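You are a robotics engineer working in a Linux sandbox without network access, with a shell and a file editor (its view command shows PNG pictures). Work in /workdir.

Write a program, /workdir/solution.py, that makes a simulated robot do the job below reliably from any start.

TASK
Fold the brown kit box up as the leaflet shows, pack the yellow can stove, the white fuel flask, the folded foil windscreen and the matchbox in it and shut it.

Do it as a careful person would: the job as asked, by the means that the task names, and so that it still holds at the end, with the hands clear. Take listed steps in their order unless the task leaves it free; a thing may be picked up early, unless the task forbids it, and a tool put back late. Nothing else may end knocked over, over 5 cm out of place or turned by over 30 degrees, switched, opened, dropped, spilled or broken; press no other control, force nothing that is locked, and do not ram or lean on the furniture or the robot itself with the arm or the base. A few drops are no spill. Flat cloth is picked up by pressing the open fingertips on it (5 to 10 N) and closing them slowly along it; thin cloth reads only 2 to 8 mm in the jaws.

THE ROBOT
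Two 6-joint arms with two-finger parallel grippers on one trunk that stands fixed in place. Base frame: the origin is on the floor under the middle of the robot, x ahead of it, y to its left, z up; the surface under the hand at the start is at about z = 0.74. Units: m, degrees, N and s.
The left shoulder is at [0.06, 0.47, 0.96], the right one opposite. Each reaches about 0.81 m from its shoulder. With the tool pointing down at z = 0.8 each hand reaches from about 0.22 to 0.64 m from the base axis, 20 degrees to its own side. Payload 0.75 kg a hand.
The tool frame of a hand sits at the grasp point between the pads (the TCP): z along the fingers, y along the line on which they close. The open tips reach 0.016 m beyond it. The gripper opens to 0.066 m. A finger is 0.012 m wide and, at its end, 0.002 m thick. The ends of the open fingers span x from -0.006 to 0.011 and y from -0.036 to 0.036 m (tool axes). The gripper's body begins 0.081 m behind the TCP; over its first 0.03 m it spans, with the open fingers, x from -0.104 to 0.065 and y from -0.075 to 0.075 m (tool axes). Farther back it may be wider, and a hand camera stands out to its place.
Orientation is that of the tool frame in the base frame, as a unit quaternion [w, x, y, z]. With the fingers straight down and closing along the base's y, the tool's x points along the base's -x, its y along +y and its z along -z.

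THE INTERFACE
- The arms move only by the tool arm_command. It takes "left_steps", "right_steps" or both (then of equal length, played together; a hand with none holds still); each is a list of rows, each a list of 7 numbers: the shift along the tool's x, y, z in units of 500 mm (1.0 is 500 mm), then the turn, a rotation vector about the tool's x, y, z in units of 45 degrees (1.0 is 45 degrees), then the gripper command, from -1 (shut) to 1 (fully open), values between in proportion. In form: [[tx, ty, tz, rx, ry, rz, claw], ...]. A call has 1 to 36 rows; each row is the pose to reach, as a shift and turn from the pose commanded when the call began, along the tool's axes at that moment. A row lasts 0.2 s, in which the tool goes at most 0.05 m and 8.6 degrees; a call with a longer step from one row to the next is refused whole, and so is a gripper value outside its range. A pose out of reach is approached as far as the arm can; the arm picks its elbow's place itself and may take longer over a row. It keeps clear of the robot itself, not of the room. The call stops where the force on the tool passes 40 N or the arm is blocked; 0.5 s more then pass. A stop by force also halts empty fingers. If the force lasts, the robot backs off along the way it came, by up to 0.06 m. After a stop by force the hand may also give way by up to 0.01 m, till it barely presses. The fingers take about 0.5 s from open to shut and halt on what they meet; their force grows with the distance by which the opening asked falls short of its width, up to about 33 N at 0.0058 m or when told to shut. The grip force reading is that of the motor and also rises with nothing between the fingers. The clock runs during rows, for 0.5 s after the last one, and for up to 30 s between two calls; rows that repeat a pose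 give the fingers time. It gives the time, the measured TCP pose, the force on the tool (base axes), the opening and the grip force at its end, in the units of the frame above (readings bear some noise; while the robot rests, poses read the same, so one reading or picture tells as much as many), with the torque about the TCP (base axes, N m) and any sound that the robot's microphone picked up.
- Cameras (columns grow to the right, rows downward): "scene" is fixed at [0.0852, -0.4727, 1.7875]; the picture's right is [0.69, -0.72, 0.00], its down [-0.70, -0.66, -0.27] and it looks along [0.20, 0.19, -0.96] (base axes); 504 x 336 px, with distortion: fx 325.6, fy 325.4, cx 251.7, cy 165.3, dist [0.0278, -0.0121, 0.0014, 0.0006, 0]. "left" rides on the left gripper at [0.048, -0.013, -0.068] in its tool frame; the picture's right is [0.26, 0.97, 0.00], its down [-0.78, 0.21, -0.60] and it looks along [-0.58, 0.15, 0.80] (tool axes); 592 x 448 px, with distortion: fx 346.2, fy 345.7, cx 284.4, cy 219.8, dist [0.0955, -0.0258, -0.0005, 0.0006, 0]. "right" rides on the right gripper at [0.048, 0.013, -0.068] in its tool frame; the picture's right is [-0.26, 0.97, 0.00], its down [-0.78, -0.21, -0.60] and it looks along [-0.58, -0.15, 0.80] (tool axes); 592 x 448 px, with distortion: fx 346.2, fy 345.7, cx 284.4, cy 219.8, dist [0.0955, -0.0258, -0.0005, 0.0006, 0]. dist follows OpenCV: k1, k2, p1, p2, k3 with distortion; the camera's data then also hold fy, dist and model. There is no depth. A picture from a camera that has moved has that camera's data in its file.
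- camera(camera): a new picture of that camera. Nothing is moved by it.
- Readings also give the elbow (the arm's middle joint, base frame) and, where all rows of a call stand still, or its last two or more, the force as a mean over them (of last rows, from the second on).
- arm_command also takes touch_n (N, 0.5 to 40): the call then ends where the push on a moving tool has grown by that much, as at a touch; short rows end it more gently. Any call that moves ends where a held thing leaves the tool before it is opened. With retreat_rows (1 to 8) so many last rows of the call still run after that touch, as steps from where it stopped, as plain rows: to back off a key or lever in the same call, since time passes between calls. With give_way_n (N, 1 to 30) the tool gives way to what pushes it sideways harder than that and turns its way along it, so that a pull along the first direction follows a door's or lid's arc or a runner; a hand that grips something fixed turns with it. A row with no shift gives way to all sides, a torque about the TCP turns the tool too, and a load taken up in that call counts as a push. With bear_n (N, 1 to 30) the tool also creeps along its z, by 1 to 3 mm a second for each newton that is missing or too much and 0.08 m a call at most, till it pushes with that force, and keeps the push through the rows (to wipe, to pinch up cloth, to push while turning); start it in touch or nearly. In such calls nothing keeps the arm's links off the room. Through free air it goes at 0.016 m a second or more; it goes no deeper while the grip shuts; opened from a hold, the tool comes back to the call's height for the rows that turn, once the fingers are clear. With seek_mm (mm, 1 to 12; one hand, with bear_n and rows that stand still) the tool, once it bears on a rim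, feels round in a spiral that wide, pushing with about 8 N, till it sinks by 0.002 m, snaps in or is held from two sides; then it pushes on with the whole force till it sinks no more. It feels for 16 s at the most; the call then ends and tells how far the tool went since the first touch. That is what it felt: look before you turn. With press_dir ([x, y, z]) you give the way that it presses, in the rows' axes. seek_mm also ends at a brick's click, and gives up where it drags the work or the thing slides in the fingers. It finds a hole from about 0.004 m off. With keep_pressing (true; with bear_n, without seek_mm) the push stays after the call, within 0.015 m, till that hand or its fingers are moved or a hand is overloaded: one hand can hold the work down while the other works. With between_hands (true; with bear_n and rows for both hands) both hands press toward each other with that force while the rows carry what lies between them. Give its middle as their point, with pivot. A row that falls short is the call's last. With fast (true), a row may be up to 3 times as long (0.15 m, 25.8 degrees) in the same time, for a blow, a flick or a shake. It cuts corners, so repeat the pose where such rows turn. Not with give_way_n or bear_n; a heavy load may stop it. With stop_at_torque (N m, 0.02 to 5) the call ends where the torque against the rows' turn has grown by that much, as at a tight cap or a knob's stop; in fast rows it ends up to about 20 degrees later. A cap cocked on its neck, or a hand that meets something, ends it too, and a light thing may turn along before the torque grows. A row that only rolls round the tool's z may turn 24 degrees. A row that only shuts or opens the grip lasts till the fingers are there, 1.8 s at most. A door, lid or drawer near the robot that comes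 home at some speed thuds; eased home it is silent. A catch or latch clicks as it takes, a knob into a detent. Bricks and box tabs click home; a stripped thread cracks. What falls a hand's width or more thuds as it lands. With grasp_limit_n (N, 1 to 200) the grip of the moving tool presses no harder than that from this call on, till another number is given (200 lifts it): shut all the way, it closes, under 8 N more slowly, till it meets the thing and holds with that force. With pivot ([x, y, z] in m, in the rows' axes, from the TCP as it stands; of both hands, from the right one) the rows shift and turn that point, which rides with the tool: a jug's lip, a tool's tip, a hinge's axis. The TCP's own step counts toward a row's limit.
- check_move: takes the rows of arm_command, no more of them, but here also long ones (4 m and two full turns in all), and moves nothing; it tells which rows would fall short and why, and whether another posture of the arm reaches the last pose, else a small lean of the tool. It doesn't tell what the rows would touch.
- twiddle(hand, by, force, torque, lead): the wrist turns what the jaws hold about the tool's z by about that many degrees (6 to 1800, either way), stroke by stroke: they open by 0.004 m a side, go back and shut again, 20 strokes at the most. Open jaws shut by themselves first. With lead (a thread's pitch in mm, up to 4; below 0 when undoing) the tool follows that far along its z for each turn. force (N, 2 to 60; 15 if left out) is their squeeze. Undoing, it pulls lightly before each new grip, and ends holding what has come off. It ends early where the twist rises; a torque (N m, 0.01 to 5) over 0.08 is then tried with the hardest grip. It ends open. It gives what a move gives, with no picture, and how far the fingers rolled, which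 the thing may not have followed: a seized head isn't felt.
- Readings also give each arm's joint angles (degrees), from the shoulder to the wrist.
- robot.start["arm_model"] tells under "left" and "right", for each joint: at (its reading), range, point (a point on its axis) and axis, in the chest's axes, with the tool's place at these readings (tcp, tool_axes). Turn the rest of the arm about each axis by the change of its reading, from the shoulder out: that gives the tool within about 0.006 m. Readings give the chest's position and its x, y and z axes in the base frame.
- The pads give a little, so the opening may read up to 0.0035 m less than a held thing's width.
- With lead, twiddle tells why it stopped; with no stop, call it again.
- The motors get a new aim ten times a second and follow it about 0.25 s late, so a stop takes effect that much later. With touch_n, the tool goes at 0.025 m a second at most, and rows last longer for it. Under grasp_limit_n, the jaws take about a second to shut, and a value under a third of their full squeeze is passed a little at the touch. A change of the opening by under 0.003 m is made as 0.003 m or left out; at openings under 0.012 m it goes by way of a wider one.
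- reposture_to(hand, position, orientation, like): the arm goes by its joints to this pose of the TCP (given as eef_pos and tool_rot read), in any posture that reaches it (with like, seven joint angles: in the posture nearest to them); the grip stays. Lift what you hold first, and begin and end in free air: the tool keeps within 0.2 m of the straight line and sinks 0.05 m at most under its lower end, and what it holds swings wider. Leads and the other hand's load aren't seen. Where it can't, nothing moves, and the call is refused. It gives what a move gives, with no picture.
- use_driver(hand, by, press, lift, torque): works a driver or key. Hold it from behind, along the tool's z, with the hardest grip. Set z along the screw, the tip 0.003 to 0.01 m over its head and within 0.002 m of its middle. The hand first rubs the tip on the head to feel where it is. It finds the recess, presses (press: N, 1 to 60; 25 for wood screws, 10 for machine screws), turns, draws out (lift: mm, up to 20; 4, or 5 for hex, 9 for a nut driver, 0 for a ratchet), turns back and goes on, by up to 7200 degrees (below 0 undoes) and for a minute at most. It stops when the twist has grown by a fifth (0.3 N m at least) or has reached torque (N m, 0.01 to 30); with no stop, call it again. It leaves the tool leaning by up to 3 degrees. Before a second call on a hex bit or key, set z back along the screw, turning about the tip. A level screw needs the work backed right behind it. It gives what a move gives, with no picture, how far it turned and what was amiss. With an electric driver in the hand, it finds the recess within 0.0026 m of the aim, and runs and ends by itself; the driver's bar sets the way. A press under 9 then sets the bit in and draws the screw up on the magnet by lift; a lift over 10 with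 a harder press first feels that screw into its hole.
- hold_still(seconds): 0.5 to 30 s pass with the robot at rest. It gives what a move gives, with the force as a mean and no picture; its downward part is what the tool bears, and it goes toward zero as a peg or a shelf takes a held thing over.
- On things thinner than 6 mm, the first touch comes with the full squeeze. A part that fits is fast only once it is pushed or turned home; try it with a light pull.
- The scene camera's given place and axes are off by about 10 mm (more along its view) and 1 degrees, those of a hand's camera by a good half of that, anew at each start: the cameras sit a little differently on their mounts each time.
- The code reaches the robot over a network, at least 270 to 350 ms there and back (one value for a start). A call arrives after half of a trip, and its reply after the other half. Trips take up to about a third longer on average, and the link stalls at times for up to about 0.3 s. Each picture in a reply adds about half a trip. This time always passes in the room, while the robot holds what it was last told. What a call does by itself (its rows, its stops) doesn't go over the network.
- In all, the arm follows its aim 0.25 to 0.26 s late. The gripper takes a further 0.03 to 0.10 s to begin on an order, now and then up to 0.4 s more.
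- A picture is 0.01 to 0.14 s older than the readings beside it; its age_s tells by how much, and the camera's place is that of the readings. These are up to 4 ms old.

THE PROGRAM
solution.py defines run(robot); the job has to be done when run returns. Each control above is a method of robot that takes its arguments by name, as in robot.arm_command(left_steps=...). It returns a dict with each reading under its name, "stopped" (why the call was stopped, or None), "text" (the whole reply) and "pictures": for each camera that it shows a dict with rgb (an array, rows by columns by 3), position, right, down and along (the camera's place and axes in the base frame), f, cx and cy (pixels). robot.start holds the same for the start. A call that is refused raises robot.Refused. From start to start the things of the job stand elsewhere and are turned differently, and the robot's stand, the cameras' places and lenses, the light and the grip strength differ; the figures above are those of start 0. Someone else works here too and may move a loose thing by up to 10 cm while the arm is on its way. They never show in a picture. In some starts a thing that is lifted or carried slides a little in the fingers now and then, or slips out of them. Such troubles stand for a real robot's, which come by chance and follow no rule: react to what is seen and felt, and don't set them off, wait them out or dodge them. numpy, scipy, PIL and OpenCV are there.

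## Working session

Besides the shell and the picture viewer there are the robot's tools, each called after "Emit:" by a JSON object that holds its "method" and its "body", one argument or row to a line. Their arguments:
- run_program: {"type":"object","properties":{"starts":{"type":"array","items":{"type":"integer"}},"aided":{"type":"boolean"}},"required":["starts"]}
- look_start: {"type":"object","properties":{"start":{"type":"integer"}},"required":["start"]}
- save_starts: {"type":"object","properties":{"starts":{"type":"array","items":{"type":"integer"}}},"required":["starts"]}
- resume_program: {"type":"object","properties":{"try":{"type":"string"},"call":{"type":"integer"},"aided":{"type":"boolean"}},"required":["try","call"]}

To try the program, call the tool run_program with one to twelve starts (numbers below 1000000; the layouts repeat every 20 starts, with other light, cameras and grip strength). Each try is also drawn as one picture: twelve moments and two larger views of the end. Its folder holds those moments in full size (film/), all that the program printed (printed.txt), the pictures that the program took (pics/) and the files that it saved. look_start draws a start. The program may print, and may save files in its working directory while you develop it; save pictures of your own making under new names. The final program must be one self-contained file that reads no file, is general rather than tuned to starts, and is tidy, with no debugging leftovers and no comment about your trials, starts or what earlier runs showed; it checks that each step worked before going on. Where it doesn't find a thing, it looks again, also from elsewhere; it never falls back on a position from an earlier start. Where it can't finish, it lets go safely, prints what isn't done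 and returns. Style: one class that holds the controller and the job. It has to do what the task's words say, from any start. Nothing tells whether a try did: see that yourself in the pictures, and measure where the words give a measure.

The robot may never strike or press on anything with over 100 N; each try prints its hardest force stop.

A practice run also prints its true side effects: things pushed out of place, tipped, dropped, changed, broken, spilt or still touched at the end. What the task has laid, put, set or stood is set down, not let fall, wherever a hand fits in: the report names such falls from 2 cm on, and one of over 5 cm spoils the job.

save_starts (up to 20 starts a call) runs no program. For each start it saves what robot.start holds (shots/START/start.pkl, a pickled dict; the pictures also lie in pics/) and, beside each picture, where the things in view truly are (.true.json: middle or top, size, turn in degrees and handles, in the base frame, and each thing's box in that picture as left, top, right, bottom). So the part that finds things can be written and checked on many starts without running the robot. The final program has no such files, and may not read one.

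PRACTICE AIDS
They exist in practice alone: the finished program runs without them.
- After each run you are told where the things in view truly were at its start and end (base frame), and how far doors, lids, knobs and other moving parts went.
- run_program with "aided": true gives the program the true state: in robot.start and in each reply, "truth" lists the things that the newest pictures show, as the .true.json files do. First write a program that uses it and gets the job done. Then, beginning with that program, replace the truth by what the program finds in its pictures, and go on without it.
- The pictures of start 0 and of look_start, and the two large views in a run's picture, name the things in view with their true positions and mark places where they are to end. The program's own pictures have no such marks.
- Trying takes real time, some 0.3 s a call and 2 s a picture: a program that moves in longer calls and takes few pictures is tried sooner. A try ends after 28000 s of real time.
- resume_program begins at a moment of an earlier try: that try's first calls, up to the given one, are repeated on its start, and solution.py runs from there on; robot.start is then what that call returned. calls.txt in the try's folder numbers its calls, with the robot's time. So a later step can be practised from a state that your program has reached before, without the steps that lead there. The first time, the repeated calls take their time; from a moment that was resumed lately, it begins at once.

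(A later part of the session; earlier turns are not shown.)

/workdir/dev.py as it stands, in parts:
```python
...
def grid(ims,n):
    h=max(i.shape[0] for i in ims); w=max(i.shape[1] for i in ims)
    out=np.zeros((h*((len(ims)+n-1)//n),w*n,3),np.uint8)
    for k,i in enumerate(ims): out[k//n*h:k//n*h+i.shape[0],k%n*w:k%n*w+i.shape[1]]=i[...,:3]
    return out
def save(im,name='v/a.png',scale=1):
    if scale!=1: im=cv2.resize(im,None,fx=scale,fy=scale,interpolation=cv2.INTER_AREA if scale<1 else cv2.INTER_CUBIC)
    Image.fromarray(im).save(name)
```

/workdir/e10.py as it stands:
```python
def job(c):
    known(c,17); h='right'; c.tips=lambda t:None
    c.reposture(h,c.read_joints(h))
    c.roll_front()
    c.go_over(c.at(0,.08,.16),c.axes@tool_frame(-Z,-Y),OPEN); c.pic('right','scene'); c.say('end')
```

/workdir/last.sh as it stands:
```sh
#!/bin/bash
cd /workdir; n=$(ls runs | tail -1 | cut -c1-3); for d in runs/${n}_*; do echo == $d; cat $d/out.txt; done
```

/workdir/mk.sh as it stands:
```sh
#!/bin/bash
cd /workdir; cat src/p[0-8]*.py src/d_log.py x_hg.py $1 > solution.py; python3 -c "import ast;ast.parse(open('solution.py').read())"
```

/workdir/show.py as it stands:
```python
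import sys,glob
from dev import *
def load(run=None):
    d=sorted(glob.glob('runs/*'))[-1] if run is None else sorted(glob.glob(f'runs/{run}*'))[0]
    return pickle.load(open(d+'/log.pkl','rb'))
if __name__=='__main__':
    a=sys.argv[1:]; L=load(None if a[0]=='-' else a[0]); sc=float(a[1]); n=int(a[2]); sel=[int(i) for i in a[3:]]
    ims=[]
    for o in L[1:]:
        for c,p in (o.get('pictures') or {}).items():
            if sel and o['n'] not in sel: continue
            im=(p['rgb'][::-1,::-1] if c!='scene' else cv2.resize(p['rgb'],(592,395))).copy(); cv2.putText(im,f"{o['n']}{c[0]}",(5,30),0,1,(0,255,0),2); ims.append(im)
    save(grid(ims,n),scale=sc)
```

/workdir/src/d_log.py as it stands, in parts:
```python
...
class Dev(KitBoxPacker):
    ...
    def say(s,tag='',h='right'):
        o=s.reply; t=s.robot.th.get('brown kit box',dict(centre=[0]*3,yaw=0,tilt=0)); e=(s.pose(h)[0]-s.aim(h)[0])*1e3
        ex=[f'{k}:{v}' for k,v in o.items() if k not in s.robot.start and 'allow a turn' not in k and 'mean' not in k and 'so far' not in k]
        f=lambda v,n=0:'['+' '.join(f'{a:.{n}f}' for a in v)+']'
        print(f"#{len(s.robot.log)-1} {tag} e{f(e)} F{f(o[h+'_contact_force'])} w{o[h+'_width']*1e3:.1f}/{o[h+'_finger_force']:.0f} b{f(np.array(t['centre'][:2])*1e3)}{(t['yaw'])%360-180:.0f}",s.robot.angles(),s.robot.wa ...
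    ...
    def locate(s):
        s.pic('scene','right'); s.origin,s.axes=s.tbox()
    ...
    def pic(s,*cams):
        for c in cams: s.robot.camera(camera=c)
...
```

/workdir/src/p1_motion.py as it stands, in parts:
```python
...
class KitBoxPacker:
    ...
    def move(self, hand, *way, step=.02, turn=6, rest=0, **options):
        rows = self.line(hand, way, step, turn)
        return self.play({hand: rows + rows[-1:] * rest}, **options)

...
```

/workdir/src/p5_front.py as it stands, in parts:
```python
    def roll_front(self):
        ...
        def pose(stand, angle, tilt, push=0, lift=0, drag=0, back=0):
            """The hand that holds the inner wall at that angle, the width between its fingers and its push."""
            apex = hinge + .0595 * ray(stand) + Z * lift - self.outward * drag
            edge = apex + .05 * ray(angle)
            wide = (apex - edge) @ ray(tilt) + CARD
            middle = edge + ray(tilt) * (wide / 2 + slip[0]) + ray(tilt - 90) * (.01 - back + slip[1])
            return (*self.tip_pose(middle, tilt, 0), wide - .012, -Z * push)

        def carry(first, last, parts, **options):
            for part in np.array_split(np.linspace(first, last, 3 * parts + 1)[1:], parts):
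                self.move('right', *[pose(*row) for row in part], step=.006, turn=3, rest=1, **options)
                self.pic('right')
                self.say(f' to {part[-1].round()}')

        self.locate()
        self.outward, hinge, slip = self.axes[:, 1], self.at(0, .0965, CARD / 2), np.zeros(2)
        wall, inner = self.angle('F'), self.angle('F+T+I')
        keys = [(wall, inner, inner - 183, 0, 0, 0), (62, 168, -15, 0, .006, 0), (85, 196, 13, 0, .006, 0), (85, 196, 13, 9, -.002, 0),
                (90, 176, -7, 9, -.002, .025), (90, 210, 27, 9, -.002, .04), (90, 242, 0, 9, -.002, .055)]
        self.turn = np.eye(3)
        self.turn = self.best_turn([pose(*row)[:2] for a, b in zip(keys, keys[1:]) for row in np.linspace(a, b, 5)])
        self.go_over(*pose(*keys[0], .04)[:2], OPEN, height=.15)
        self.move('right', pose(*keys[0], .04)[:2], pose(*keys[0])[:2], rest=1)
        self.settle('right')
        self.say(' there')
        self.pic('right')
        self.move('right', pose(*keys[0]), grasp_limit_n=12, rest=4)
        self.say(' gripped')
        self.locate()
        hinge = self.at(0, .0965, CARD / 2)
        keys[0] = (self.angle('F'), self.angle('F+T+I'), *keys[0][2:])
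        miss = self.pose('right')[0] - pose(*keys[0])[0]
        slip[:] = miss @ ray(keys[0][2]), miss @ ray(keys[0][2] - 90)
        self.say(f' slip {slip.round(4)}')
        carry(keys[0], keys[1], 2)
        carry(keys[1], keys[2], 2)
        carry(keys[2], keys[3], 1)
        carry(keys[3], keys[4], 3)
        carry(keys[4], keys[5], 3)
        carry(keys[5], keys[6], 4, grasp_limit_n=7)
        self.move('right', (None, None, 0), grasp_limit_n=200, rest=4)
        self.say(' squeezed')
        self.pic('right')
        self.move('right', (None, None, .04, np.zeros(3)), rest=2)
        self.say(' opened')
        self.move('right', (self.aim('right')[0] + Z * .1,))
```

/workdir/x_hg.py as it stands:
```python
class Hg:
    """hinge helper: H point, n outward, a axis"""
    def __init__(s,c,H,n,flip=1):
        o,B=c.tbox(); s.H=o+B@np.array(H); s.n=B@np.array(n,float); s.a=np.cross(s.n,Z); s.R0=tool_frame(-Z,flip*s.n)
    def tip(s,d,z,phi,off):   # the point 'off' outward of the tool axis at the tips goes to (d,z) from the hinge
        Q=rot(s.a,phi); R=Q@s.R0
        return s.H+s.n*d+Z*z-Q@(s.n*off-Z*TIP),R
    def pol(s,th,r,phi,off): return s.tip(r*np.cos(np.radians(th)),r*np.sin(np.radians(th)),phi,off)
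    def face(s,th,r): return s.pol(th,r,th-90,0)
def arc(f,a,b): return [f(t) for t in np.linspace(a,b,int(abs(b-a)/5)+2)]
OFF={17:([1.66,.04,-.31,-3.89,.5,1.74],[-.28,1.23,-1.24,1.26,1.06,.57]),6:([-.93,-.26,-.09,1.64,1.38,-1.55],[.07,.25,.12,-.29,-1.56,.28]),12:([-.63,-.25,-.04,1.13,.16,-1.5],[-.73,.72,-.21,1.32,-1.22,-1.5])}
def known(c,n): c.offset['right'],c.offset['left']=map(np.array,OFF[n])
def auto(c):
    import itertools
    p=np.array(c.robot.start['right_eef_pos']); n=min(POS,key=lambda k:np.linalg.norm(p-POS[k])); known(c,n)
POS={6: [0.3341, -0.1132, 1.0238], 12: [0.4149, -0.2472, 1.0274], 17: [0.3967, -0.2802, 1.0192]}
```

Emit:
{"method": "resume_program", "body": {
  "try": "042_start17",
  "call": 483,
  "aided": true
}}

```text
start 17: the program ran to its end; ended at 1038 s after 52 calls; force stops 0; side effects: none; picture: runs/050_start17/film.png
truly, at the start (base frame, m): brown kit box middle [0.409, -0.329, 0.741], turned -179.0 degrees; yellow can stove middle [0.402, -0.044, 0.772], turned 110.0 degrees; brown kit box inside top [0.409, -0.331, 0.743], turned -179.0 degrees; white fuel flask middle [0.473, 0.025, 0.761], turned 110.0 degrees; folded foil windscreen middle [0.553, 0.054, 0.758], turned 110.0 degrees; matchbox middle [0.373, 0.036, 0.757], turned -160.0 degrees; brown kit box front wall middle [0.407, -0.206, 0.741], turned to -0.0 degrees (shut 90.0, open 0.0); brown kit box wall top middle [0.406, -0.176, 0.741], turned to -0.0 degrees (shut 90.0, open 0.0); brown kit box right side middle [0.286, -0.331, 0.741], turned to 0.0 degrees (shut 90.0, open 0.0); brown kit box inner wall middle [0.405, -0.146, 0.741], turned to -0.0 degrees (shut 90.0, open 0.0); brown kit box right front ear middle [0.284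, -0.209, 0.741], turned to -0.0 degrees (shut 90.0, open 0.0); brown kit box left side middle [0.532, -0.326, 0.741], turned to 0.0 degrees (shut 90.0, open 0.0); brown kit box left front ear middle [0.53, -0.204, 0.741], turned to -0.0 degrees (shut 90.0, open 0.0); brown kit box back wall middle [0.412, -0.452, 0.741], turned to -0.0 degrees (shut 90.0, open 0.0); brown kit box right back ear middle [0.289, -0.454, 0.741], turned to 0.0 degrees (shut 90.0, open 0.0); brown kit box left back ear middle [0.535, -0.449, 0.741], turned to 0.0 degrees (shut 90.0, open 0.0)
truly, at the end (base frame, m): brown kit box middle [0.424, -0.509, 0.742], turned 179.0 degrees; yellow can stove middle [0.402, -0.044, 0.772], turned 110.0 degrees; brown kit box inside top [0.424, -0.511, 0.743], turned 179.0 degrees; white fuel flask middle [0.473, 0.025, 0.761], turned 110.0 degrees; folded foil windscreen middle [0.553, 0.054, 0.758], turned 110.0 degrees; matchbox middle [0.373, 0.036, 0.757], turned -160.0 degrees; brown kit box inner wall middle [0.427, -0.386, 0.808], turned to 72.8 degrees (shut 90.0, open 0.0); brown kit box wall top middle [0.427, -0.374, 0.783], turned to 0.5 degrees (shut 90.0, open 0.0); brown kit box front wall middle [0.427, -0.395, 0.761], turned to 47.8 degrees (shut 90.0, open 0.0); brown kit box right front ear middle [0.357, -0.411, 0.77], turned to 83.3 degrees (shut 90.0, open 0.0); brown kit box right side middle [0.326, -0.507, 0.768], turned to 85.8 degrees (shut 90.0, open 0.0); brown kit box left side middle [0.523, -0.511, 0.768], turned to 84.3 degrees (shut 90.0, open 0.0); box leaflet middle [0.719, -0.344, 0.873], turned -87.0 degrees; brown kit box right back ear middle [0.352, -0.605, 0.77], turned to 81.1 degrees (shut 90.0, open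 0.0); brown kit box left back ear middle [0.492, -0.608, 0.771], turned to 81.1 degrees (shut 90.0, open 0.0); brown kit box back wall middle [0.421, -0.632, 0.742], turned to -0.0 degrees (shut 90.0, open 0.0)
truly, parts that move: brown kit box front wall turns from 90 (shut) to 0 (open) degrees: -0 at the start, -0 to 47.8 on the way, 47.8 at the end; brown kit box wall top turns from 90 (shut) to 0 (open) degrees: -0 at the start, -2 to 2.7 on the way, 0.5 at the end; brown kit box right side turns from 90 (shut) to 0 (open) degrees: 0 at the start, 0 to 91.4 on the way, 85.8 at the end; brown kit box inner wall turns from 90 (shut) to 0 (open) degrees: -0 at the start, -0 to 115.9 on the way, 72.8 at the end; brown kit box right front ear turns from 90 (shut) to 0 (open) degrees: -0 at the start, -0 to 83.3 on the way, 83.3 at the end; brown kit box left side turns from 90 (shut) to 0 (open) degrees: 0 at the start, 0 to 92 on the way, 84.3 at the end; brown kit box left front ear turns from 90 (shut) to 0 (open) degrees: -0 at the start, -0 to 127.4 on the way, 81.9 at the end; brown kit box back wall turns from 90 (shut) to 0 (open) degrees: -0 at the start, -0.1 to 2 on the way, -0 at the end
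```

```bash
cd /workdir; ./last.sh | sed -e 's/stopped in row.*the held/held/' | cut -c1-140
```

```text
== runs/050_start17
#9  there e[-2 -2 -2] F[7 5 -5] w65.8/0 b[423 -415]-1 F=46 I=92 SR=82 SL=81 eLB=81  
#11  gripped e[-2 -2 -2] F[6 5 0] w49.2/10 b[423 -419]-1 F=38 I=101 eRB=81  
#13  slip [-0.0056  0.0016] e[-2 -2 -2] F[6 5 0] w49.2/10 b[423 -419]-1 eLF=79 F~38 z5 
#15  to [ 50. 152. -30.   0.   0.   0.] e[-1 -1 -2] F[8 6 -5] w49.0/10 b[424 -424]-2 I=105 F~47 z7 
#17  to [ 62. 168. -15.   0.   0.   0.] e[-1 -1 -1] F[8 4 -3] w48.8/10 b[424 -426]-2 T=2 I=107 eLF=84 B=2 F~58 z11 
#19  to [ 74. 182.  -1.   0.   0.   0.] e[-1 -1 -1] F[8 4 -4] w48.8/10 b[424 -425]-2 SL=82 eLF=105 F~73 z9 
#21  to [ 85. 196.  13.   0.   0.   0.] e[-0 -1 -1] F[6 2 -2] w48.8/10 b[425 -424]-2 SR=91 SL=91 eLF=126 F~86 z7 
#23  to [ 85. 196.  13.   9.  -0.   0.] e[-2 -1 -1] F[-2 1 12] w48.3/10 b[424 -426]-1  F~86 z-1 
#25  to [ 87. 189.   6.   9.  -0.   0.] e[-3 -2 -3] F[4 1 -2] w48.3/10 b[423 -450]-1 I=114 SR=89 SL=88 eLF=88 F~72 z3 
#27  to [ 88. 183.  -0.   9.  -0.   0.] e[-2 -3 -4] F[-3 -1 -4] w48.3/9 b[422 -465]-1  F~66 z5 
#29  to [ 90. 176.  -7.   9.  -0.   0.] e[-4 -1 -6] F[-6 -2 2] w48.3/11 b[421 -478]-1 I=112 eLF=87 F~61 z5 
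#31  to [ 90. 187.   4.   9.  -0.   0.] e[-5 -2 -7] F[9 2 -4] w48.3/10 b[420 -477]-1 I=114 SL=90 eLF=99 F~70 z1 
#33  to [ 90. 199.  16.   9.  -0.   0.] e[-6 0 -5] F[-2 2 6] w47.6/10 b[419 -478]0 I=116 SL=92 eLF=102 F~73 z-1 
#35  to [ 90. 210.  27.   9.  -0.   0.] e[-6 3 -4] F[-3 4 9] w45.3/10 b[421 -482]0 SL=89 eLF=88 F~73 z-1 
#37  to [ 90. 218.  20.   9.  -0.   0.] e[0 0 0] F[-1 -0 0] w38.9/0 b[419 -509]-1 I=93 SL=88 eLF=86 F~52 z1 stopped in r held thing left the
#39  to [ 90. 226.  14.   9.  -0.   0.] e[-0 0 2] F[-9 -1 14] w36.8/7 b[421 -510]-1  F~45 z1 
#41  to [ 90. 234.   7.   9.  -0.   0.] e[0 5 6] F[-12 2 19] w36.8/7 b[421 -510]-1 eLF=83 F~38 z1 
#43  to [ 90. 242.   0.   9.  -0.   0.] e[0 10 8] F[-12 3 23] w36.8/6 b[421 -511]-1 eLF=82 F~31 z1 
#44  squeezed e[7 -5 12] F[-8 -4 30] w12.6/33 b[425 -505]-2 T=-2 I=47 SR=86 SL=84 eLF=86 F~71 z1 
#46  opened e[3 0 1] F[-3 -1 -1] w39.8/0 b[424 -506]-1 I=73 eLF=82 F~49 z1 
#52 end e[0 0 0] F[0 -0 3] w65.8/0 b[424 -509]-1 F=48 eRF=83  
```

```bash
cd /workdir; python3 - <<'EOF'
s=open('src/p5_front.py').read()
a=s.index("        def carry("); b=s.index("        self.locate()\n        self.outward")
s=s[:a]+"""        def carry(first, last, parts, **options):
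            for part in np.array_split(np.linspace(first, last, 3 * parts + 1)[1:], parts):
                self.move('right', *[pose(*row) for row in part], step=.006, turn=3, rest=1, **options)
                if last[3]:
                    hinge[2] -= np.clip(.0004 * (last[3] - self.reply['right_contact_force'][2]), -.002, .004)
                self.pic('right')
                self.say(f' to {part[-1][:4].round()} {hinge[2]*1e3-741.5:.0f}')

"""+s[b:]
a=s.index("        keys = ["); b=s.index("        self.turn = np.eye(3)")
s=s[:a]+"""        keys = [(wall, inner, inner - 183, 0, 0, 0), (62, 168, -15, 0, .006, 0), (85, 195, 12, 0, .005, 0), (88, 195, 12, 11, -.002, .008),
                (90, 178, -5, 11, -.007, .028), (90, 210, 27, 11, -.004, .04), (90, 242, 0, 11, -.004, .055)]
"""+s[b:]
s=s.replace("carry(keys[2], keys[3], 1)","carry(keys[2], keys[3], 2, grasp_limit_n=24)").replace("carry(keys[3], keys[4], 3)","carry(keys[3], keys[4], 5)")
open('src/p5_front.py','w').write(s)
EOF
./mk.sh e10.py
```

```text
(no output)
```

Emit:
{"method": "resume_program", "body": {
  "try": "042_start17",
  "call": 483,
  "aided": true
}}

```text
start 17: the program ran to its end; ended at 1046 s after 58 calls; force stops 3, the hardest at 55 N; side effects: none; picture: runs/051_start17/film.png
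truly, at the start (base frame, m): brown kit box middle [0.409, -0.329, 0.741], turned -179.0 degrees; yellow can stove middle [0.402, -0.044, 0.772], turned 110.0 degrees; brown kit box inside top [0.409, -0.331, 0.743], turned -179.0 degrees; white fuel flask middle [0.473, 0.025, 0.761], turned 110.0 degrees; folded foil windscreen middle [0.553, 0.054, 0.758], turned 110.0 degrees; matchbox middle [0.373, 0.036, 0.757], turned -160.0 degrees; brown kit box front wall middle [0.407, -0.206, 0.741], turned to -0.0 degrees (shut 90.0, open 0.0); brown kit box wall top middle [0.406, -0.176, 0.741], turned to -0.0 degrees (shut 90.0, open 0.0); brown kit box right side middle [0.286, -0.331, 0.741], turned to 0.0 degrees (shut 90.0, open 0.0); brown kit box inner wall middle [0.405, -0.146, 0.741], turned to -0.0 degrees (shut 90.0, open 0.0); brown kit box right front ear middle [0.284, -0.209, 0.741], turned to -0.0 degrees (shut 90.0, open 0.0); brown kit box left side middle [0.532, -0.326, 0.741], turned to 0.0 degrees (shut 90.0, open 0.0); brown kit box left front ear middle [0.53, -0.204, 0.741], turned to -0.0 degrees (shut 90.0, open 0.0); brown kit box back wall middle [0.412, -0.452, 0.741], turned to -0.0 degrees (shut 90.0, open 0.0); brown kit box right back ear middle [0.289, -0.454, 0.741], turned to 0.0 degrees (shut 90.0, open 0.0); brown kit box left back ear middle [0.535, -0.449, 0.741], turned to 0.0 degrees (shut 90.0, open 0.0)
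truly, at the end (base frame, m): brown kit box middle [0.428, -0.498, 0.742], turned 179.0 degrees; yellow can stove middle [0.402, -0.044, 0.772], turned 110.0 degrees; brown kit box inside top [0.428, -0.5, 0.743], turned 179.0 degrees; white fuel flask middle [0.473, 0.025, 0.761], turned 110.0 degrees; folded foil windscreen middle [0.553, 0.054, 0.758], turned 110.0 degrees; matchbox middle [0.373, 0.036, 0.757], turned -160.0 degrees; brown kit box inner wall middle [0.43, -0.382, 0.803], turned to 90.3 degrees (shut 90.0, open 0.0); brown kit box wall top middle [0.431, -0.364, 0.784], turned to 0.5 degrees (shut 90.0, open 0.0); brown kit box front wall middle [0.43, -0.384, 0.761], turned to 48.5 degrees (shut 90.0, open 0.0); brown kit box right side middle [0.331, -0.496, 0.768], turned to 88.5 degrees (shut 90.0, open 0.0); brown kit box left side middle [0.525, -0.5, 0.768], turned to 87.6 degrees (shut 90.0, open 0.0); brown kit box right back ear middle [0.357, -0.594, 0.769], turned to 81.1 degrees (shut 90.0, open 0.0); box leaflet middle [0.719, -0.344, 0.873], turned -87.0 degrees; brown kit box left back ear middle [0.494, -0.597, 0.769], turned to 81.1 degrees (shut 90.0, open 0.0); brown kit box back wall middle [0.425, -0.621, 0.741], turned to -0.0 degrees (shut 90.0, open 0.0); kit goods board middle [0.468, 0.023, 0.75], turned 110.0 degrees
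truly, parts that move: brown kit box front wall turns from 90 (shut) to 0 (open) degrees: -0 at the start, -0 to 48.5 on the way, 48.5 at the end; brown kit box wall top turns from 90 (shut) to 0 (open) degrees: -0 at the start, -1.8 to 4.4 on the way, 0.5 at the end; brown kit box right side turns from 90 (shut) to 0 (open) degrees: 0 at the start, 0 to 91.6 on the way, 88.5 at the end; brown kit box inner wall turns from 90 (shut) to 0 (open) degrees: -0 at the start, -0 to 133.5 on the way, 90.3 at the end; brown kit box right front ear turns from 90 (shut) to 0 (open) degrees: -0 at the start, -0 to -0 on the way, -0 at the end; brown kit box left side turns from 90 (shut) to 0 (open) degrees: 0 at the start, 0 to 92 on the way, 87.6 at the end; brown kit box left front ear turns from 90 (shut) to 0 (open) degrees: -0 at the start, -0 to 126.6 on the way, 85 at the end; brown kit box back wall turns from 90 (shut) to 0 (open) degrees: -0 at the start, -0.2 to 2 on the way, -0 at the end
```

```bash
cd /workdir; ./last.sh | sed -e 's/stopped in row.*the held/held/' | cut -c1-140 | tail -n +7
```

```text
#19  to [ 74. 182.  -2.   0.] -0 e[-0 0 -0] F[8 4 -5] w49.0/10 b[425 -422]-1 eLF=103 F~71 z7 
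#21  to [ 85. 195.  12.   0.] -0 e[-0 0 1] F[6 2 -2] w49.0/10 b[425 -421]-1 SR=89 SL=90 eLF=124 F~84 z7 
#23  to [ 86. 195.  12.   6.] -2 e[-3 1 -2] F[1 2 5] w48.8/20 b[423 -427]0 SR=91 SL=91 eLF=126 F~84 z-1 
#25  to [ 88. 195.  12.  11.] -0 e[-2 6 3] F[-4 4 19] w48.8/20 b[423 -427]0  F~85 z-1 
#27  to [ 88. 192.   9.  11.] -4 e[-1 -0 1] F[-3 -1 0] w48.3/18 b[424 -449]0 T=3 I=115 SR=89 SL=89 eLF=88 F~73 z1 
#29  to [ 89. 188.   5.  11.] -4 e[-1 4 1] F[-5 1 12] w48.1/18 b[424 -449]0  F~73 z1 
#31  to [ 89. 185.   2.  11.] -6 e[-2 2 -2] F[-3 0 5] w47.1/19 b[423 -456]0 I=116 F~72 z-1 
#33  to [ 90. 181.  -2.  11.] -8 e[-2 3 -3] F[-2 0 8] w46.2/20 b[423 -458]0  F~73 z1 
#35  to [ 90. 178.  -5.  11.] -9 e[-2 2 -3] F[-3 -0 7] w45.3/19 b[422 -463]-1  F~72 z1 
#37  to [ 90. 189.   6.  11.] -11 e[-3 1 -1] F[5 2 6] w45.1/18 b[422 -464]0 I=120 SR=92 SL=90 F~79 z-1 
#39  to [ 90. 199.  16.  11.] -14 e[-6 -0 -5] F[2 2 5] w41.6/6 b[419 -468]0 T=4 I=131 eLF=90 F~86 z1 
#41  to [ 90. 210.  27.  11.] -18 e[0 0 0] F[-1 1 -0] w41.6/4 b[418 -474]1 SR=90 F~87 z1 stopped in r held thing left the tool; the commande
#43  to [ 90. 218.  20.  11.] -16 e[-2 -1 6] F[-16 -4 29] w40.9/6 b[423 -474]0 I=132 F~88 z-1 
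#45  to [ 90. 226.  14.  11.] -19 e[0 0 0] F[-2 0 2] w40.0/6 b[424 -469]0 I=130 F~88 z1 stopped in r stopped in row 4 (right hand):the force
#47  to [ 90. 234.   7.  11.] -23 e[0 0 0] F[2 0 1] w38.4/6 b[426 -470]-1  F~87 z1 stopped in r stopped in row 5 (right hand):the force on t
#49  to [ 90. 242.   0.  11.] -27 e[0 0 0] F[2 1 0] w37.0/4 b[428 -467]-1  F~87 z1 stopped in r stopped in row 5 (right hand):the force on t
#50  squeezed e[0 -0 1] F[-3 1 -2] w35.9/30 b[428 -467]-1 I=134 F~89 z1 
#52  opened e[1 1 1] F[2 1 -3] w39.8/1 b[428 -496]-1 I=93 SR=89 SL=88 eLF=86 F~54 z1 
#58 end e[0 0 0] F[-0 -2 3] w65.8/0 b[428 -498]-1 F=48 I=90  
```

```bash
cd /workdir
python3 show.py - .6 4 22 27 35 37 39 41 49 51
```

```text
(no output)
```

View /workdir/v/a.png

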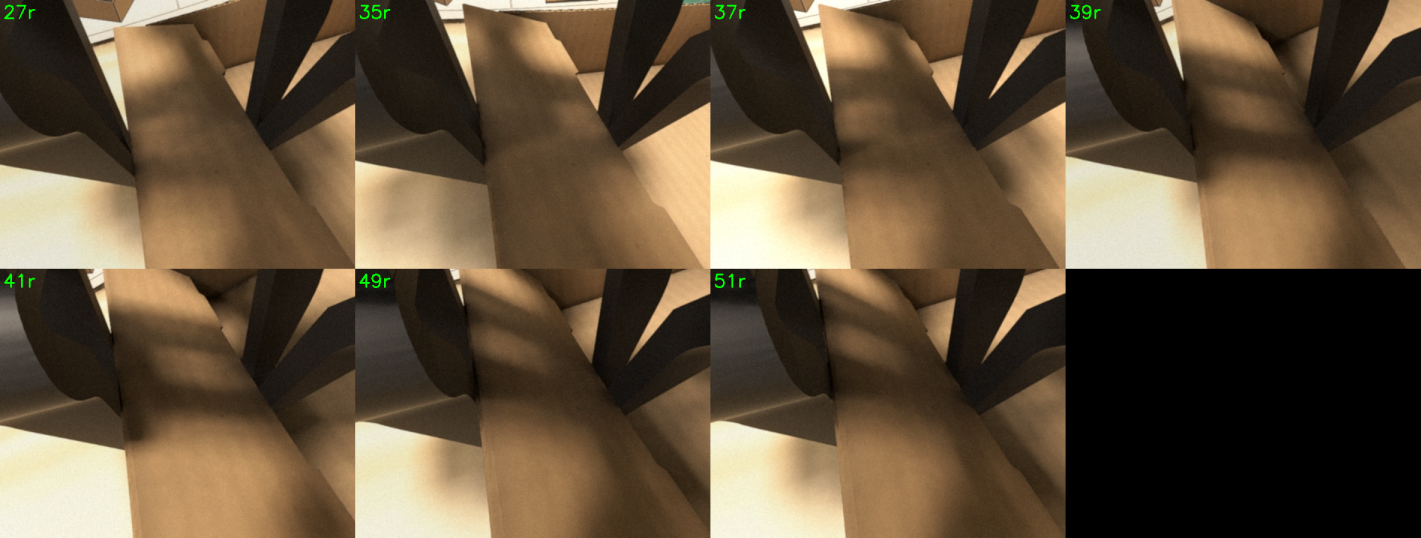

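```bash
cd /workdir; python3 - <<'EOF'
s=open('src/p5_front.py').read()
a=s.index("                if last[3]:"); b=s.index("                self.pic('right')\n                self.say(f' to")
s=s[:a]+s[b:]
a=s.index("        keys = ["); b=s.index("        self.turn = np.eye(3)")
s=s[:a]+"""        keys = [(wall, inner, inner - 187, 0), (48, 165, -23, 2), (55, 175, -13, 4), (65, 184, -4, 4), (75, 196, 6, 4), (82, 208, 13, 6),
                (88, 225, 13, 10), (91, 240, 5, 10), (93, 250, 0, 10)]
"""+s[b:]
a=s.index("        carry(keys[0], keys[1], 2)"); b=s.index("        self.move('right', (None, None, 0), grasp_limit_n=200")
s=s[:a]+"""        for a, b in zip(keys, keys[1:]):
            carry(a, b, 1 + (b[1] > 220), grasp_limit_n=20 if b[1] < 220 else 12)
"""+s[b:]
s=s.replace("(.01 - back + slip[1])","(.009 - back + slip[1])").replace("wide - .012,","wide - .016,").replace("*keys[0], .04)","*keys[0], back=.04)").replace("grasp_limit_n=12, rest=4","grasp_limit_n=20, rest=4")
open('src/p5_front.py','w').write(s)
EOF
./mk.sh e10.py; grep -n "back=" src/p5_front.py
```

```text
7:        def pose(stand, angle, tilt, push=0, lift=0, drag=0, back=0):
28:        self.go_over(*pose(*keys[0], back=.04)[:2], OPEN, height=.15)
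29:        self.move('right', pose(*keys[0], back=.04)[:2], pose(*keys[0])[:2], rest=1)
```

Emit:
{"method": "resume_program", "body": {
  "try": "042_start17",
  "call": 483,
  "aided": true
}}

```text
start 17: the program ran to its end; ended at 1027 s after 43 calls; force stops 0; side effects: none; picture: runs/052_start17/film.png
truly, at the start (base frame, m): brown kit box middle [0.409, -0.329, 0.741], turned -179.0 degrees; yellow can stove middle [0.402, -0.044, 0.772], turned 110.0 degrees; brown kit box inside top [0.409, -0.331, 0.743], turned -179.0 degrees; white fuel flask middle [0.473, 0.025, 0.761], turned 110.0 degrees; folded foil windscreen middle [0.553, 0.054, 0.758], turned 110.0 degrees; matchbox middle [0.373, 0.036, 0.757], turned -160.0 degrees; brown kit box front wall middle [0.407, -0.206, 0.741], turned to -0.0 degrees (shut 90.0, open 0.0); brown kit box wall top middle [0.406, -0.176, 0.741], turned to -0.0 degrees (shut 90.0, open 0.0); brown kit box right side middle [0.286, -0.331, 0.741], turned to 0.0 degrees (shut 90.0, open 0.0); brown kit box inner wall middle [0.405, -0.146, 0.741], turned to -0.0 degrees (shut 90.0, open 0.0); brown kit box right front ear middle [0.284, -0.209, 0.741], turned to -0.0 degrees (shut 90.0, open 0.0); brown kit box left side middle [0.532, -0.326, 0.741], turned to 0.0 degrees (shut 90.0, open 0.0); brown kit box left front ear middle [0.53, -0.204, 0.741], turned to -0.0 degrees (shut 90.0, open 0.0); brown kit box back wall middle [0.412, -0.452, 0.741], turned to -0.0 degrees (shut 90.0, open 0.0); brown kit box right back ear middle [0.289, -0.454, 0.741], turned to 0.0 degrees (shut 90.0, open 0.0); brown kit box left back ear middle [0.535, -0.449, 0.741], turned to 0.0 degrees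 (shut 90.0, open 0.0)
truly, at the end (base frame, m): brown kit box middle [0.427, -0.448, 0.742], turned 179.0 degrees; yellow can stove middle [0.402, -0.044, 0.772], turned 110.0 degrees; brown kit box inside top [0.427, -0.45, 0.743], turned 179.0 degrees; white fuel flask middle [0.473, 0.025, 0.761], turned 110.0 degrees; folded foil windscreen middle [0.553, 0.054, 0.758], turned 110.0 degrees; matchbox middle [0.373, 0.036, 0.757], turned -160.0 degrees; brown kit box inner wall middle [0.429, -0.327, 0.803], turned to 87.5 degrees (shut 90.0, open 0.0); brown kit box wall top middle [0.43, -0.311, 0.781], turned to -0.4 degrees (shut 90.0, open 0.0); brown kit box front wall middle [0.429, -0.333, 0.76], turned to 44.9 degrees (shut 90.0, open 0.0); brown kit box right front ear middle [0.361, -0.351, 0.769], turned to 85.1 degrees (shut 90.0, open 0.0); brown kit box right side middle [0.33, -0.446, 0.768], turned to 88.3 degrees (shut 90.0, open 0.0); brown kit box left side middle [0.525, -0.45, 0.768], turned to 87.5 degrees (shut 90.0, open 0.0); brown kit box left back ear middle [0.494, -0.547, 0.769], turned to 81.1 degrees (shut 90.0, open 0.0); brown kit box back wall middle [0.425, -0.571, 0.742], turned to -0.0 degrees (shut 90.0, open 0.0); box leaflet middle [0.719, -0.344, 0.873], turned -87.0 degrees; kit goods board middle [0.468, 0.023, 0.75], turned 110.0 degrees
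truly, parts that move: brown kit box front wall turns from 90 (shut) to 0 (open) degrees: -0 at the start, -0 to 82.5 on the way, 44.9 at the end; brown kit box wall top turns from 90 (shut) to 0 (open) degrees: -0 at the start, -2.9 to 3.2 on the way, -0.4 at the end; brown kit box right side turns from 90 (shut) to 0 (open) degrees: 0 at the start, 0 to 91.6 on the way, 88.3 at the end; brown kit box inner wall turns from 90 (shut) to 0 (open) degrees: -0 at the start, -0 to 127.5 on the way, 87.5 at the end; brown kit box right front ear turns from 90 (shut) to 0 (open) degrees: -0 at the start, -0 to 85.1 on the way, 85.1 at the end; brown kit box left side turns from 90 (shut) to 0 (open) degrees: 0 at the start, 0 to 92 on the way, 87.5 at the end; brown kit box left front ear turns from 90 (shut) to 0 (open) degrees: -0 at the start, -0 to 124.7 on the way, 84.3 at the end; brown kit box back wall turns from 90 (shut) to 0 (open) degrees: -0 at the start, -0.2 to 2.5 on the way, -0 at the end
```

```bash
cd /workdir; ./last.sh | sed -e 's/stopped in row.*the held/held/' | cut -c1-170
```

```text
== runs/052_start17
#9  there e[-2 -1 -4] F[9 6 -5] w65.8/0 b[423 -415]-1 F=46 I=92 SR=82 SL=81 eLB=81  
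#11  gripped e[-2 -0 -4] F[4 2 -0] w48.5/19 b[423 -420]-2 F=32 T=-2 I=106  
#13  slip [-0.0078  0.0004] e[-2 -0 -4] F[4 2 -0] w48.5/19 b[423 -420]-2 eLF=79 eRB=81  
#15  to [ 48. 165. -23.   2.] -0 e[-2 2 -3] F[7 5 0] w48.3/19 b[425 -421]-1 F=51 I=110 eLF=85  
#17  to [ 55. 175. -13.   4.] -0 e[-2 0 -1] F[6 4 2] w48.3/19 b[425 -420]-1 F=61 SL=82 eLF=99  
#19  to [ 65. 184.  -4.   4.] -0 e[-2 2 -2] F[7 4 0] w48.3/19 b[425 -421]-1 F=69 T=2 SR=86 SL=86 eLF=112  
#21  to [ 75. 196.   6.   4.] -0 e[-2 3 -0] F[6 3 3] w48.3/18 b[425 -421]-1 F=78 SR=90 SL=92 eLF=125  
#23  to [ 82. 208.  13.   6.] -0 e[-1 8 2] F[0 3 16] w47.6/19 b[426 -422]-1   
#25  to [ 85. 216.  13.   8.] -0 e[-4 3 -4] F[2 2 6] w45.3/13 b[425 -430]0 I=114 SL=89 eLF=89  
#27  to [ 88. 225.  13.  10.] -0 e[-4 2 -3] F[3 2 9] w44.4/10 b[425 -430]0 F=80 I=119  
#29  to [ 90. 232.   9.  10.] -0 e[-4 -2 -4] F[-9 -4 10] w41.6/12 b[425 -431]0 F=82 T=3 I=122  
#31  to [ 91. 240.   5.  10.] -0 e[-3 -4 -4] F[-9 -5 10] w39.3/13 b[425 -431]0   
#33  to [ 92. 245.   2.  10.] -0 e[-3 -5 -2] F[-7 -6 13] w38.6/10 b[425 -431]0   
#35  to [ 93. 250.   0.  10.] -0 e[-1 -6 -1] F[-7 -7 15] w37.5/12 b[426 -429]-1 T=2 I=123  
#36  squeezed e[-1 -6 -1] F[-6 -6 14] w36.8/31 b[426 -429]-1 T=-3 I=128  
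#38  opened e[1 1 -0] F[-5 -3 3] w40.3/1 b[428 -432]-1 F=72 I=93  
#43 end e[1 1 -1] F[1 1 -6] w66.0/0 b[427 -448]-1 F=45 I=88 SR=88 SL=88 eRF=85  
```

```bash
cd /workdir; python3 - <<'EOF'
from show import *
L=load('047'); w=None; out=[]
for o in L:
    if 'right_width' in o: w=o['right_width']
    if o['call']=='camera' and 'right' in o['pictures']: out.append((o['n'],round(w,4)))
print(out[:6])
a=[n for n,w in out if w<.002][0]; b=[n for n,w in out if w>.06][0]
ims=[np.clip((L[n]['pictures']['right']['rgb'][::-1,::-1]/255.)**.55*255,0,255).astype('uint8') for n in (a,b)]
L=load('052'); ims+= [np.clip((L[n]['pictures']['right']['rgb'][::-1,::-1]/255.)**.55*255,0,255).astype('uint8') for n in (21,35)]
save(grid(ims,2),scale=1)
EOF
```

```text
[(3, 0.066), (15, 0.0), (33, 0.066), (50, 0.0649), (61, 0.0), (76, 0.066)]
```

View /workdir/v/a.png

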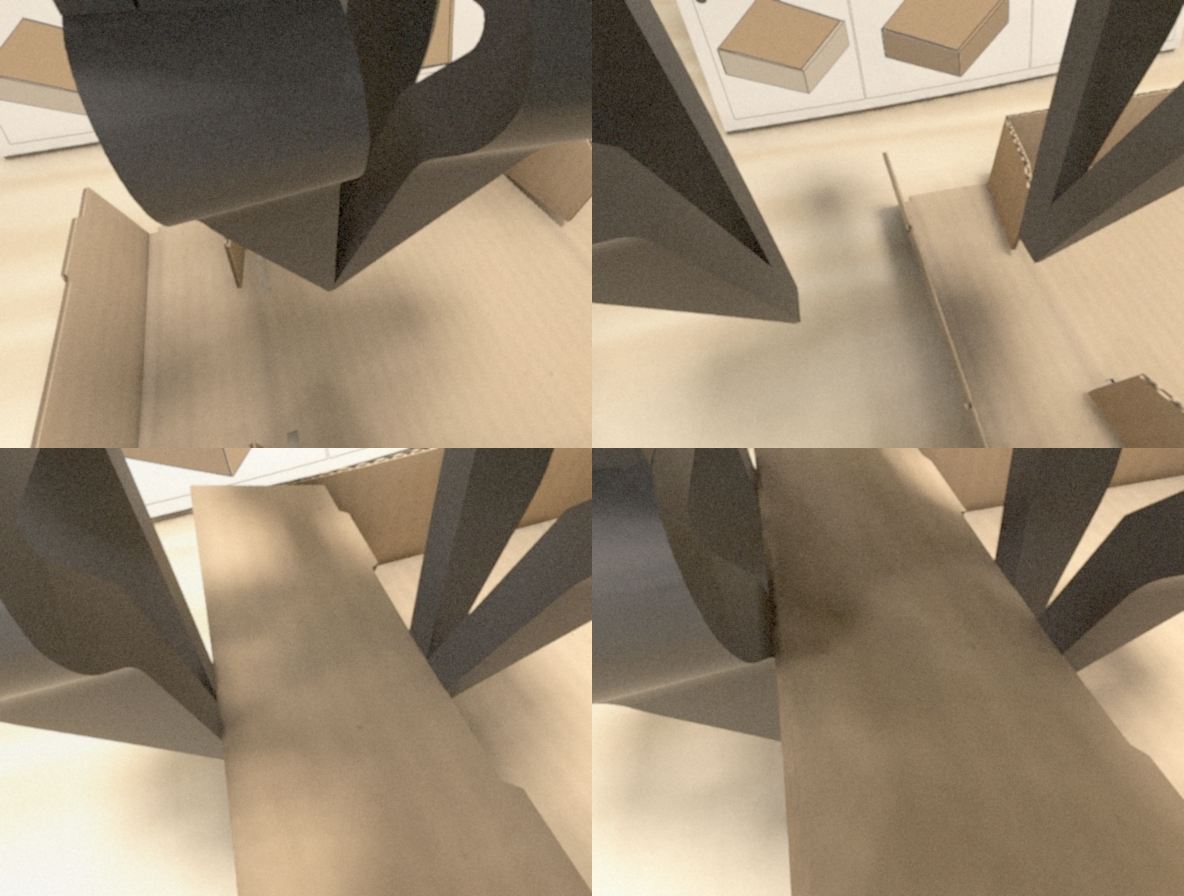

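```bash
cd /workdir; python3 - <<'EOF'
s=open('src/p5_front.py').read()
a=s.index("        keys = ["); b=s.index("        self.turn = np.eye(3)")
s=s[:a]+"""        keys = [(wall, inner, inner - 187, 0, 0, 0), (48, 165, -23, 3, -.004, 0), (55, 175, -13, 5, -.004, 0), (65, 184, -4, 5, -.004, .004),
                (75, 196, 6, 5, -.003, .01), (82, 208, 15, 6, -.002, .017),
                (88, 225, 17, 10, 0, .024), (91, 240, 7, 10, 0, .03), (93, 250, 0, 10, 0, .034)]
"""+s[b:]
s=s.replace("np.zeros(2)\n","np.array([-.006, 0])\n").replace("        slip[:] = miss @","        slip += miss @")
open('src/p5_front.py','w').write(s)
EOF
./mk.sh e10.py
```

```text
(no output)
```

Emit:
{"method": "resume_program", "body": {
  "try": "042_start17",
  "call": 483,
  "aided": true
}}

```text
start 17: the program ran to its end; ended at 1024 s after 42 calls; force stops 0; side effects: none; picture: runs/053_start17/film.png
truly, at the start (base frame, m): brown kit box middle [0.409, -0.329, 0.741], turned -179.0 degrees; yellow can stove middle [0.402, -0.044, 0.772], turned 110.0 degrees; brown kit box inside top [0.409, -0.331, 0.743], turned -179.0 degrees; white fuel flask middle [0.473, 0.025, 0.761], turned 110.0 degrees; folded foil windscreen middle [0.553, 0.054, 0.758], turned 110.0 degrees; matchbox middle [0.373, 0.036, 0.757], turned -160.0 degrees; brown kit box front wall middle [0.407, -0.206, 0.741], turned to -0.0 degrees (shut 90.0, open 0.0); brown kit box wall top middle [0.406, -0.176, 0.741], turned to -0.0 degrees (shut 90.0, open 0.0); brown kit box right side middle [0.286, -0.331, 0.741], turned to 0.0 degrees (shut 90.0, open 0.0); brown kit box inner wall middle [0.405, -0.146, 0.741], turned to -0.0 degrees (shut 90.0, open 0.0); brown kit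 box right front ear middle [0.284, -0.209, 0.741], turned to -0.0 degrees (shut 90.0, open 0.0); brown kit box left side middle [0.532, -0.326, 0.741], turned to 0.0 degrees (shut 90.0, open 0.0); brown kit box left front ear middle [0.53, -0.204, 0.741], turned to -0.0 degrees (shut 90.0, open 0.0); brown kit box back wall middle [0.412, -0.452, 0.741], turned to -0.0 degrees (shut 90.0, open 0.0); brown kit box right back ear middle [0.289, -0.454, 0.741], turned to 0.0 degrees (shut 90.0, open 0.0); brown kit box left back ear middle [0.535, -0.449, 0.741], turned to 0.0 degrees (shut 90.0, open 0.0)
truly, at the end (base frame, m): brown kit box middle [0.422, -0.489, 0.742], turned 179.0 degrees; yellow can stove middle [0.402, -0.044, 0.772], turned 110.0 degrees; brown kit box inside top [0.422, -0.491, 0.743], turned 179.0 degrees; white fuel flask middle [0.473, 0.025, 0.761], turned 110.0 degrees; folded foil windscreen middle [0.553, 0.054, 0.758], turned 110.0 degrees; matchbox middle [0.373, 0.036, 0.757], turned -160.0 degrees; brown kit box inner wall middle [0.423, -0.369, 0.804], turned to 85.8 degrees (shut 90.0, open 0.0); brown kit box wall top middle [0.424, -0.354, 0.783], turned to -0.3 degrees (shut 90.0, open 0.0); brown kit box front wall middle [0.423, -0.374, 0.761], turned to 46.8 degrees (shut 90.0, open 0.0); brown kit box right front ear middle [0.355, -0.392, 0.769], turned to 85.4 degrees (shut 90.0, open 0.0); brown kit box left side middle [0.519, -0.49, 0.768], turned to 87.4 degrees (shut 90.0, open 0.0); brown kit box right side middle [0.324, -0.488, 0.768], turned to 88.3 degrees (shut 90.0, open 0.0); brown kit box left back ear middle [0.489, -0.588, 0.769], turned to 81.0 degrees (shut 90.0, open 0.0); brown kit box right back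 ear middle [0.352, -0.586, 0.769], turned to 81.0 degrees (shut 90.0, open 0.0); box leaflet middle [0.719, -0.344, 0.873], turned -87.0 degrees; brown kit box back wall middle [0.42, -0.612, 0.742], turned to -0.0 degrees (shut 90.0, open 0.0)
truly, parts that move: brown kit box front wall turns from 90 (shut) to 0 (open) degrees: -0 at the start, -0 to 87.6 on the way, 46.8 at the end; brown kit box wall top turns from 90 (shut) to 0 (open) degrees: -0 at the start, -4 to 3.9 on the way, -0.3 at the end; brown kit box right side turns from 90 (shut) to 0 (open) degrees: 0 at the start, 0 to 90.1 on the way, 88.3 at the end; brown kit box inner wall turns from 90 (shut) to 0 (open) degrees: -0 at the start, -0 to 135.3 on the way, 85.8 at the end; brown kit box right front ear turns from 90 (shut) to 0 (open) degrees: -0 at the start, -0 to 85.4 on the way, 85.4 at the end; brown kit box left side turns from 90 (shut) to 0 (open) degrees: 0 at the start, 0 to 89.7 on the way, 87.4 at the end; brown kit box left front ear turns from 90 (shut) to 0 (open) degrees: -0 at the start, -0 to 117.2 on the way, 84.6 at the end; brown kit box back wall turns from 90 (shut) to 0 (open) degrees: -0 at the start, -2.6 to 2.1 on the way, -0 at the end
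```

```bash
cd /workdir; ./last.sh | sed -e 's/stopped in row.*the held/held/' | cut -c1-170
```

```text
== runs/053_start17
#8  there e[0 -1 -0] F[-2 -3 -2] w65.8/0 b[423 -415]-1 F=46 I=92 SR=82 SL=81 eLB=81  
#10  gripped e[0 0 0] F[-2 -1 0] w49.5/19 b[423 -425]-1 F=32 T=-4 I=110 eRB=81  
#12  slip [-0.0128 -0.0077] e[0 0 0] F[-2 -1 0] w49.5/19 b[423 -425]-1 eLF=79  
#14  to [ 48. 165. -23.   3.] -0 e[-3 1 -4] F[5 6 1] w49.2/18 b[420 -428]-1 F=52 I=113 eLF=91  
#16  to [ 55. 175. -13.   5.] -0 e[-3 -0 -2] F[5 3 4] w49.2/18 b[420 -428]-1 F=62 SR=84 SL=84 eLF=105  
#18  to [ 65. 184.  -4.   5.] -0 e[-3 4 -2] F[7 6 1] w49.2/18 b[422 -431]0 F=70 SR=89 SL=89 eLF=117  
#20  to [ 75. 196.   6.   5.] -0 e[-5 3 -4] F[7 3 -1] w48.3/18 b[420 -445]0 F=75 T=2 I=117 eLF=89  
#22  to [ 82. 208.  15.   6.] -0 e[-4 8 -1] F[1 5 11] w48.3/17 b[421 -449]0 F=80 I=121  
#24  to [ 85. 216.  16.   8.] -0 e[-3 11 3] F[0 5 22] w48.3/14 b[421 -449]0   
#26  to [ 88. 225.  17.  10.] -0 e[-8 0 -9] F[2 1 6] w44.2/10 b[417 -462]0 F=87 T=4 I=122  
#28  to [ 90. 232.  12.  10.] -0 e[-6 0 -7] F[-7 -0 6] w41.9/11 b[418 -465]0 F=85 I=125  
#30  to [ 91. 240.   7.  10.] -0 e[-5 -0 -8] F[-5 -2 5] w38.0/11 b[419 -466]-1 I=128  
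#32  to [ 92. 245.   4.  10.] -0 e[-4 -1 -8] F[-2 -0 3] w35.7/12 b[419 -466]-1 F=86 T=2 I=130  
#34  to [ 93. 250.   0.  10.] -0 e[-4 2 -6] F[-6 -1 6] w35.2/10 b[419 -466]-1 B=-2  
#35  squeezed e[-4 0 -7] F[-1 0 4] w33.8/29 b[420 -468]0 I=135  
#37  opened e[-3 1 -7] F[-2 0 -2] w39.8/0 b[420 -493]-1 F=54 I=93 SL=88 eLF=86  
#42 end e[1 -0 -1] F[-1 -1 -5] w66.0/0 b[422 -489]-1 F=47 I=86 eRF=85  
```

```bash
cd /workdir; python3 - <<'EOF'
s=open('src/p5_front.py').read()
a=s.index("        self.locate()\n        hinge = self.at"); b=s.index("        for a, b in zip(keys, keys[1:]):")
s=s[:a]+s[b:]
s=s.replace("np.array([-.006, 0])\n","np.zeros(2)\n")
a=s.index("        keys = ["); b=s.index("        self.turn = np.eye(3)")
s=s[:a]+"""        keys = [(wall, inner, inner - 184, 0, 0, 0), (48, 165, -20, 3, -.001, 0), (55, 175, -10, 5, -.001, 0), (65, 184, -1, 5, -.001, .004),
                (75, 196, 9, 5, 0, .01), (82, 208, 18, 5, 0, .017),
                (88, 225, 22, 8, 0, .024), (91, 240, 10, 10, 0, .03), (93, 250, 0, 10, 0, .034)]
"""+s[b:]
open('src/p5_front.py','w').write(s)
EOF
./mk.sh e10.py
```

```text
(no output)
```

Emit:
{"method": "resume_program", "body": {
  "try": "042_start17",
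  "call": 483,
  "aided": true
}}

```text
start 17: the program ran to its end; ended at 1027 s after 41 calls; force stops 0; side effects: none; picture: runs/054_start17/film.png
truly, at the start (base frame, m): brown kit box middle [0.409, -0.329, 0.741], turned -179.0 degrees; yellow can stove middle [0.402, -0.044, 0.772], turned 110.0 degrees; brown kit box inside top [0.409, -0.331, 0.743], turned -179.0 degrees; white fuel flask middle [0.473, 0.025, 0.761], turned 110.0 degrees; folded foil windscreen middle [0.553, 0.054, 0.758], turned 110.0 degrees; matchbox middle [0.373, 0.036, 0.757], turned -160.0 degrees; brown kit box front wall middle [0.407, -0.206, 0.741], turned to -0.0 degrees (shut 90.0, open 0.0); brown kit box wall top middle [0.406, -0.176, 0.741], turned to -0.0 degrees (shut 90.0, open 0.0); brown kit box right side middle [0.286, -0.331, 0.741], turned to 0.0 degrees (shut 90.0, open 0.0); brown kit box inner wall middle [0.405, -0.146, 0.741], turned to -0.0 degrees (shut 90.0, open 0.0); brown kit box right front ear middle [0.284, -0.209, 0.741], turned to -0.0 degrees (shut 90.0, open 0.0); brown kit box left side middle [0.532, -0.326, 0.741], turned to 0.0 degrees (shut 90.0, open 0.0); brown kit box left front ear middle [0.53, -0.204, 0.741], turned to -0.0 degrees (shut 90.0, open 0.0); brown kit box back wall middle [0.412, -0.452, 0.741], turned to -0.0 degrees (shut 90.0, open 0.0); brown kit box right back ear middle [0.289, -0.454, 0.741], turned to 0.0 degrees (shut 90.0, open 0.0); brown kit box left back ear middle [0.535, -0.449, 0.741], turned to 0.0 degrees (shut 90.0, open 0.0)
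truly, at the end (base frame, m): brown kit box middle [0.421, -0.461, 0.742], turned 180.0 degrees; yellow can stove middle [0.402, -0.044, 0.772], turned 110.0 degrees; brown kit box inside top [0.421, -0.463, 0.743], turned 180.0 degrees; white fuel flask middle [0.473, 0.025, 0.761], turned 110.0 degrees; folded foil windscreen middle [0.553, 0.054, 0.758], turned 110.0 degrees; matchbox middle [0.373, 0.036, 0.757], turned -160.0 degrees; brown kit box inner wall middle [0.422, -0.343, 0.801], turned to 92.9 degrees (shut 90.0, open 0.0); brown kit box wall top middle [0.422, -0.325, 0.782], turned to 1.3 degrees (shut 90.0, open 0.0); brown kit box front wall middle [0.422, -0.346, 0.761], turned to 45.5 degrees (shut 90.0, open 0.0); brown kit box right front ear middle [0.354, -0.365, 0.769], turned to 85.3 degrees (shut 90.0, open 0.0); brown kit box left side middle [0.519, -0.462, 0.768], turned to 87.7 degrees (shut 90.0, open 0.0); brown kit box right side middle [0.324, -0.46, 0.768], turned to 88.4 degrees (shut 90.0, open 0.0); brown kit box left back ear middle [0.489, -0.559, 0.769], turned to 81.1 degrees (shut 90.0, open 0.0); box leaflet middle [0.719, -0.344, 0.873], turned -87.0 degrees; brown kit box back wall middle [0.42, -0.584, 0.742], turned to -0.0 degrees (shut 90.0, open 0.0); kit goods board middle [0.468, 0.023, 0.75], turned 110.0 degrees
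truly, parts that move: brown kit box front wall turns from 90 (shut) to 0 (open) degrees: -0 at the start, -0 to 72.6 on the way, 45.5 at the end; brown kit box wall top turns from 90 (shut) to 0 (open) degrees: -0 at the start, -2.6 to 2.4 on the way, 1.3 at the end; brown kit box right side turns from 90 (shut) to 0 (open) degrees: 0 at the start, 0 to 90.4 on the way, 88.4 at the end; brown kit box inner wall turns from 90 (shut) to 0 (open) degrees: -0 at the start, -0 to 116.9 on the way, 92.9 at the end; brown kit box right front ear turns from 90 (shut) to 0 (open) degrees: -0 at the start, -0 to 85.3 on the way, 85.3 at the end; brown kit box left side turns from 90 (shut) to 0 (open) degrees: 0 at the start, 0 to 92 on the way, 87.7 at the end; brown kit box left front ear turns from 90 (shut) to 0 (open) degrees: -0 at the start, -0 to -0 on the way, -0 at the end; brown kit box back wall turns from 90 (shut) to 0 (open) degrees: -0 at the start, -0 to 3.1 on the way, -0 at the end
```

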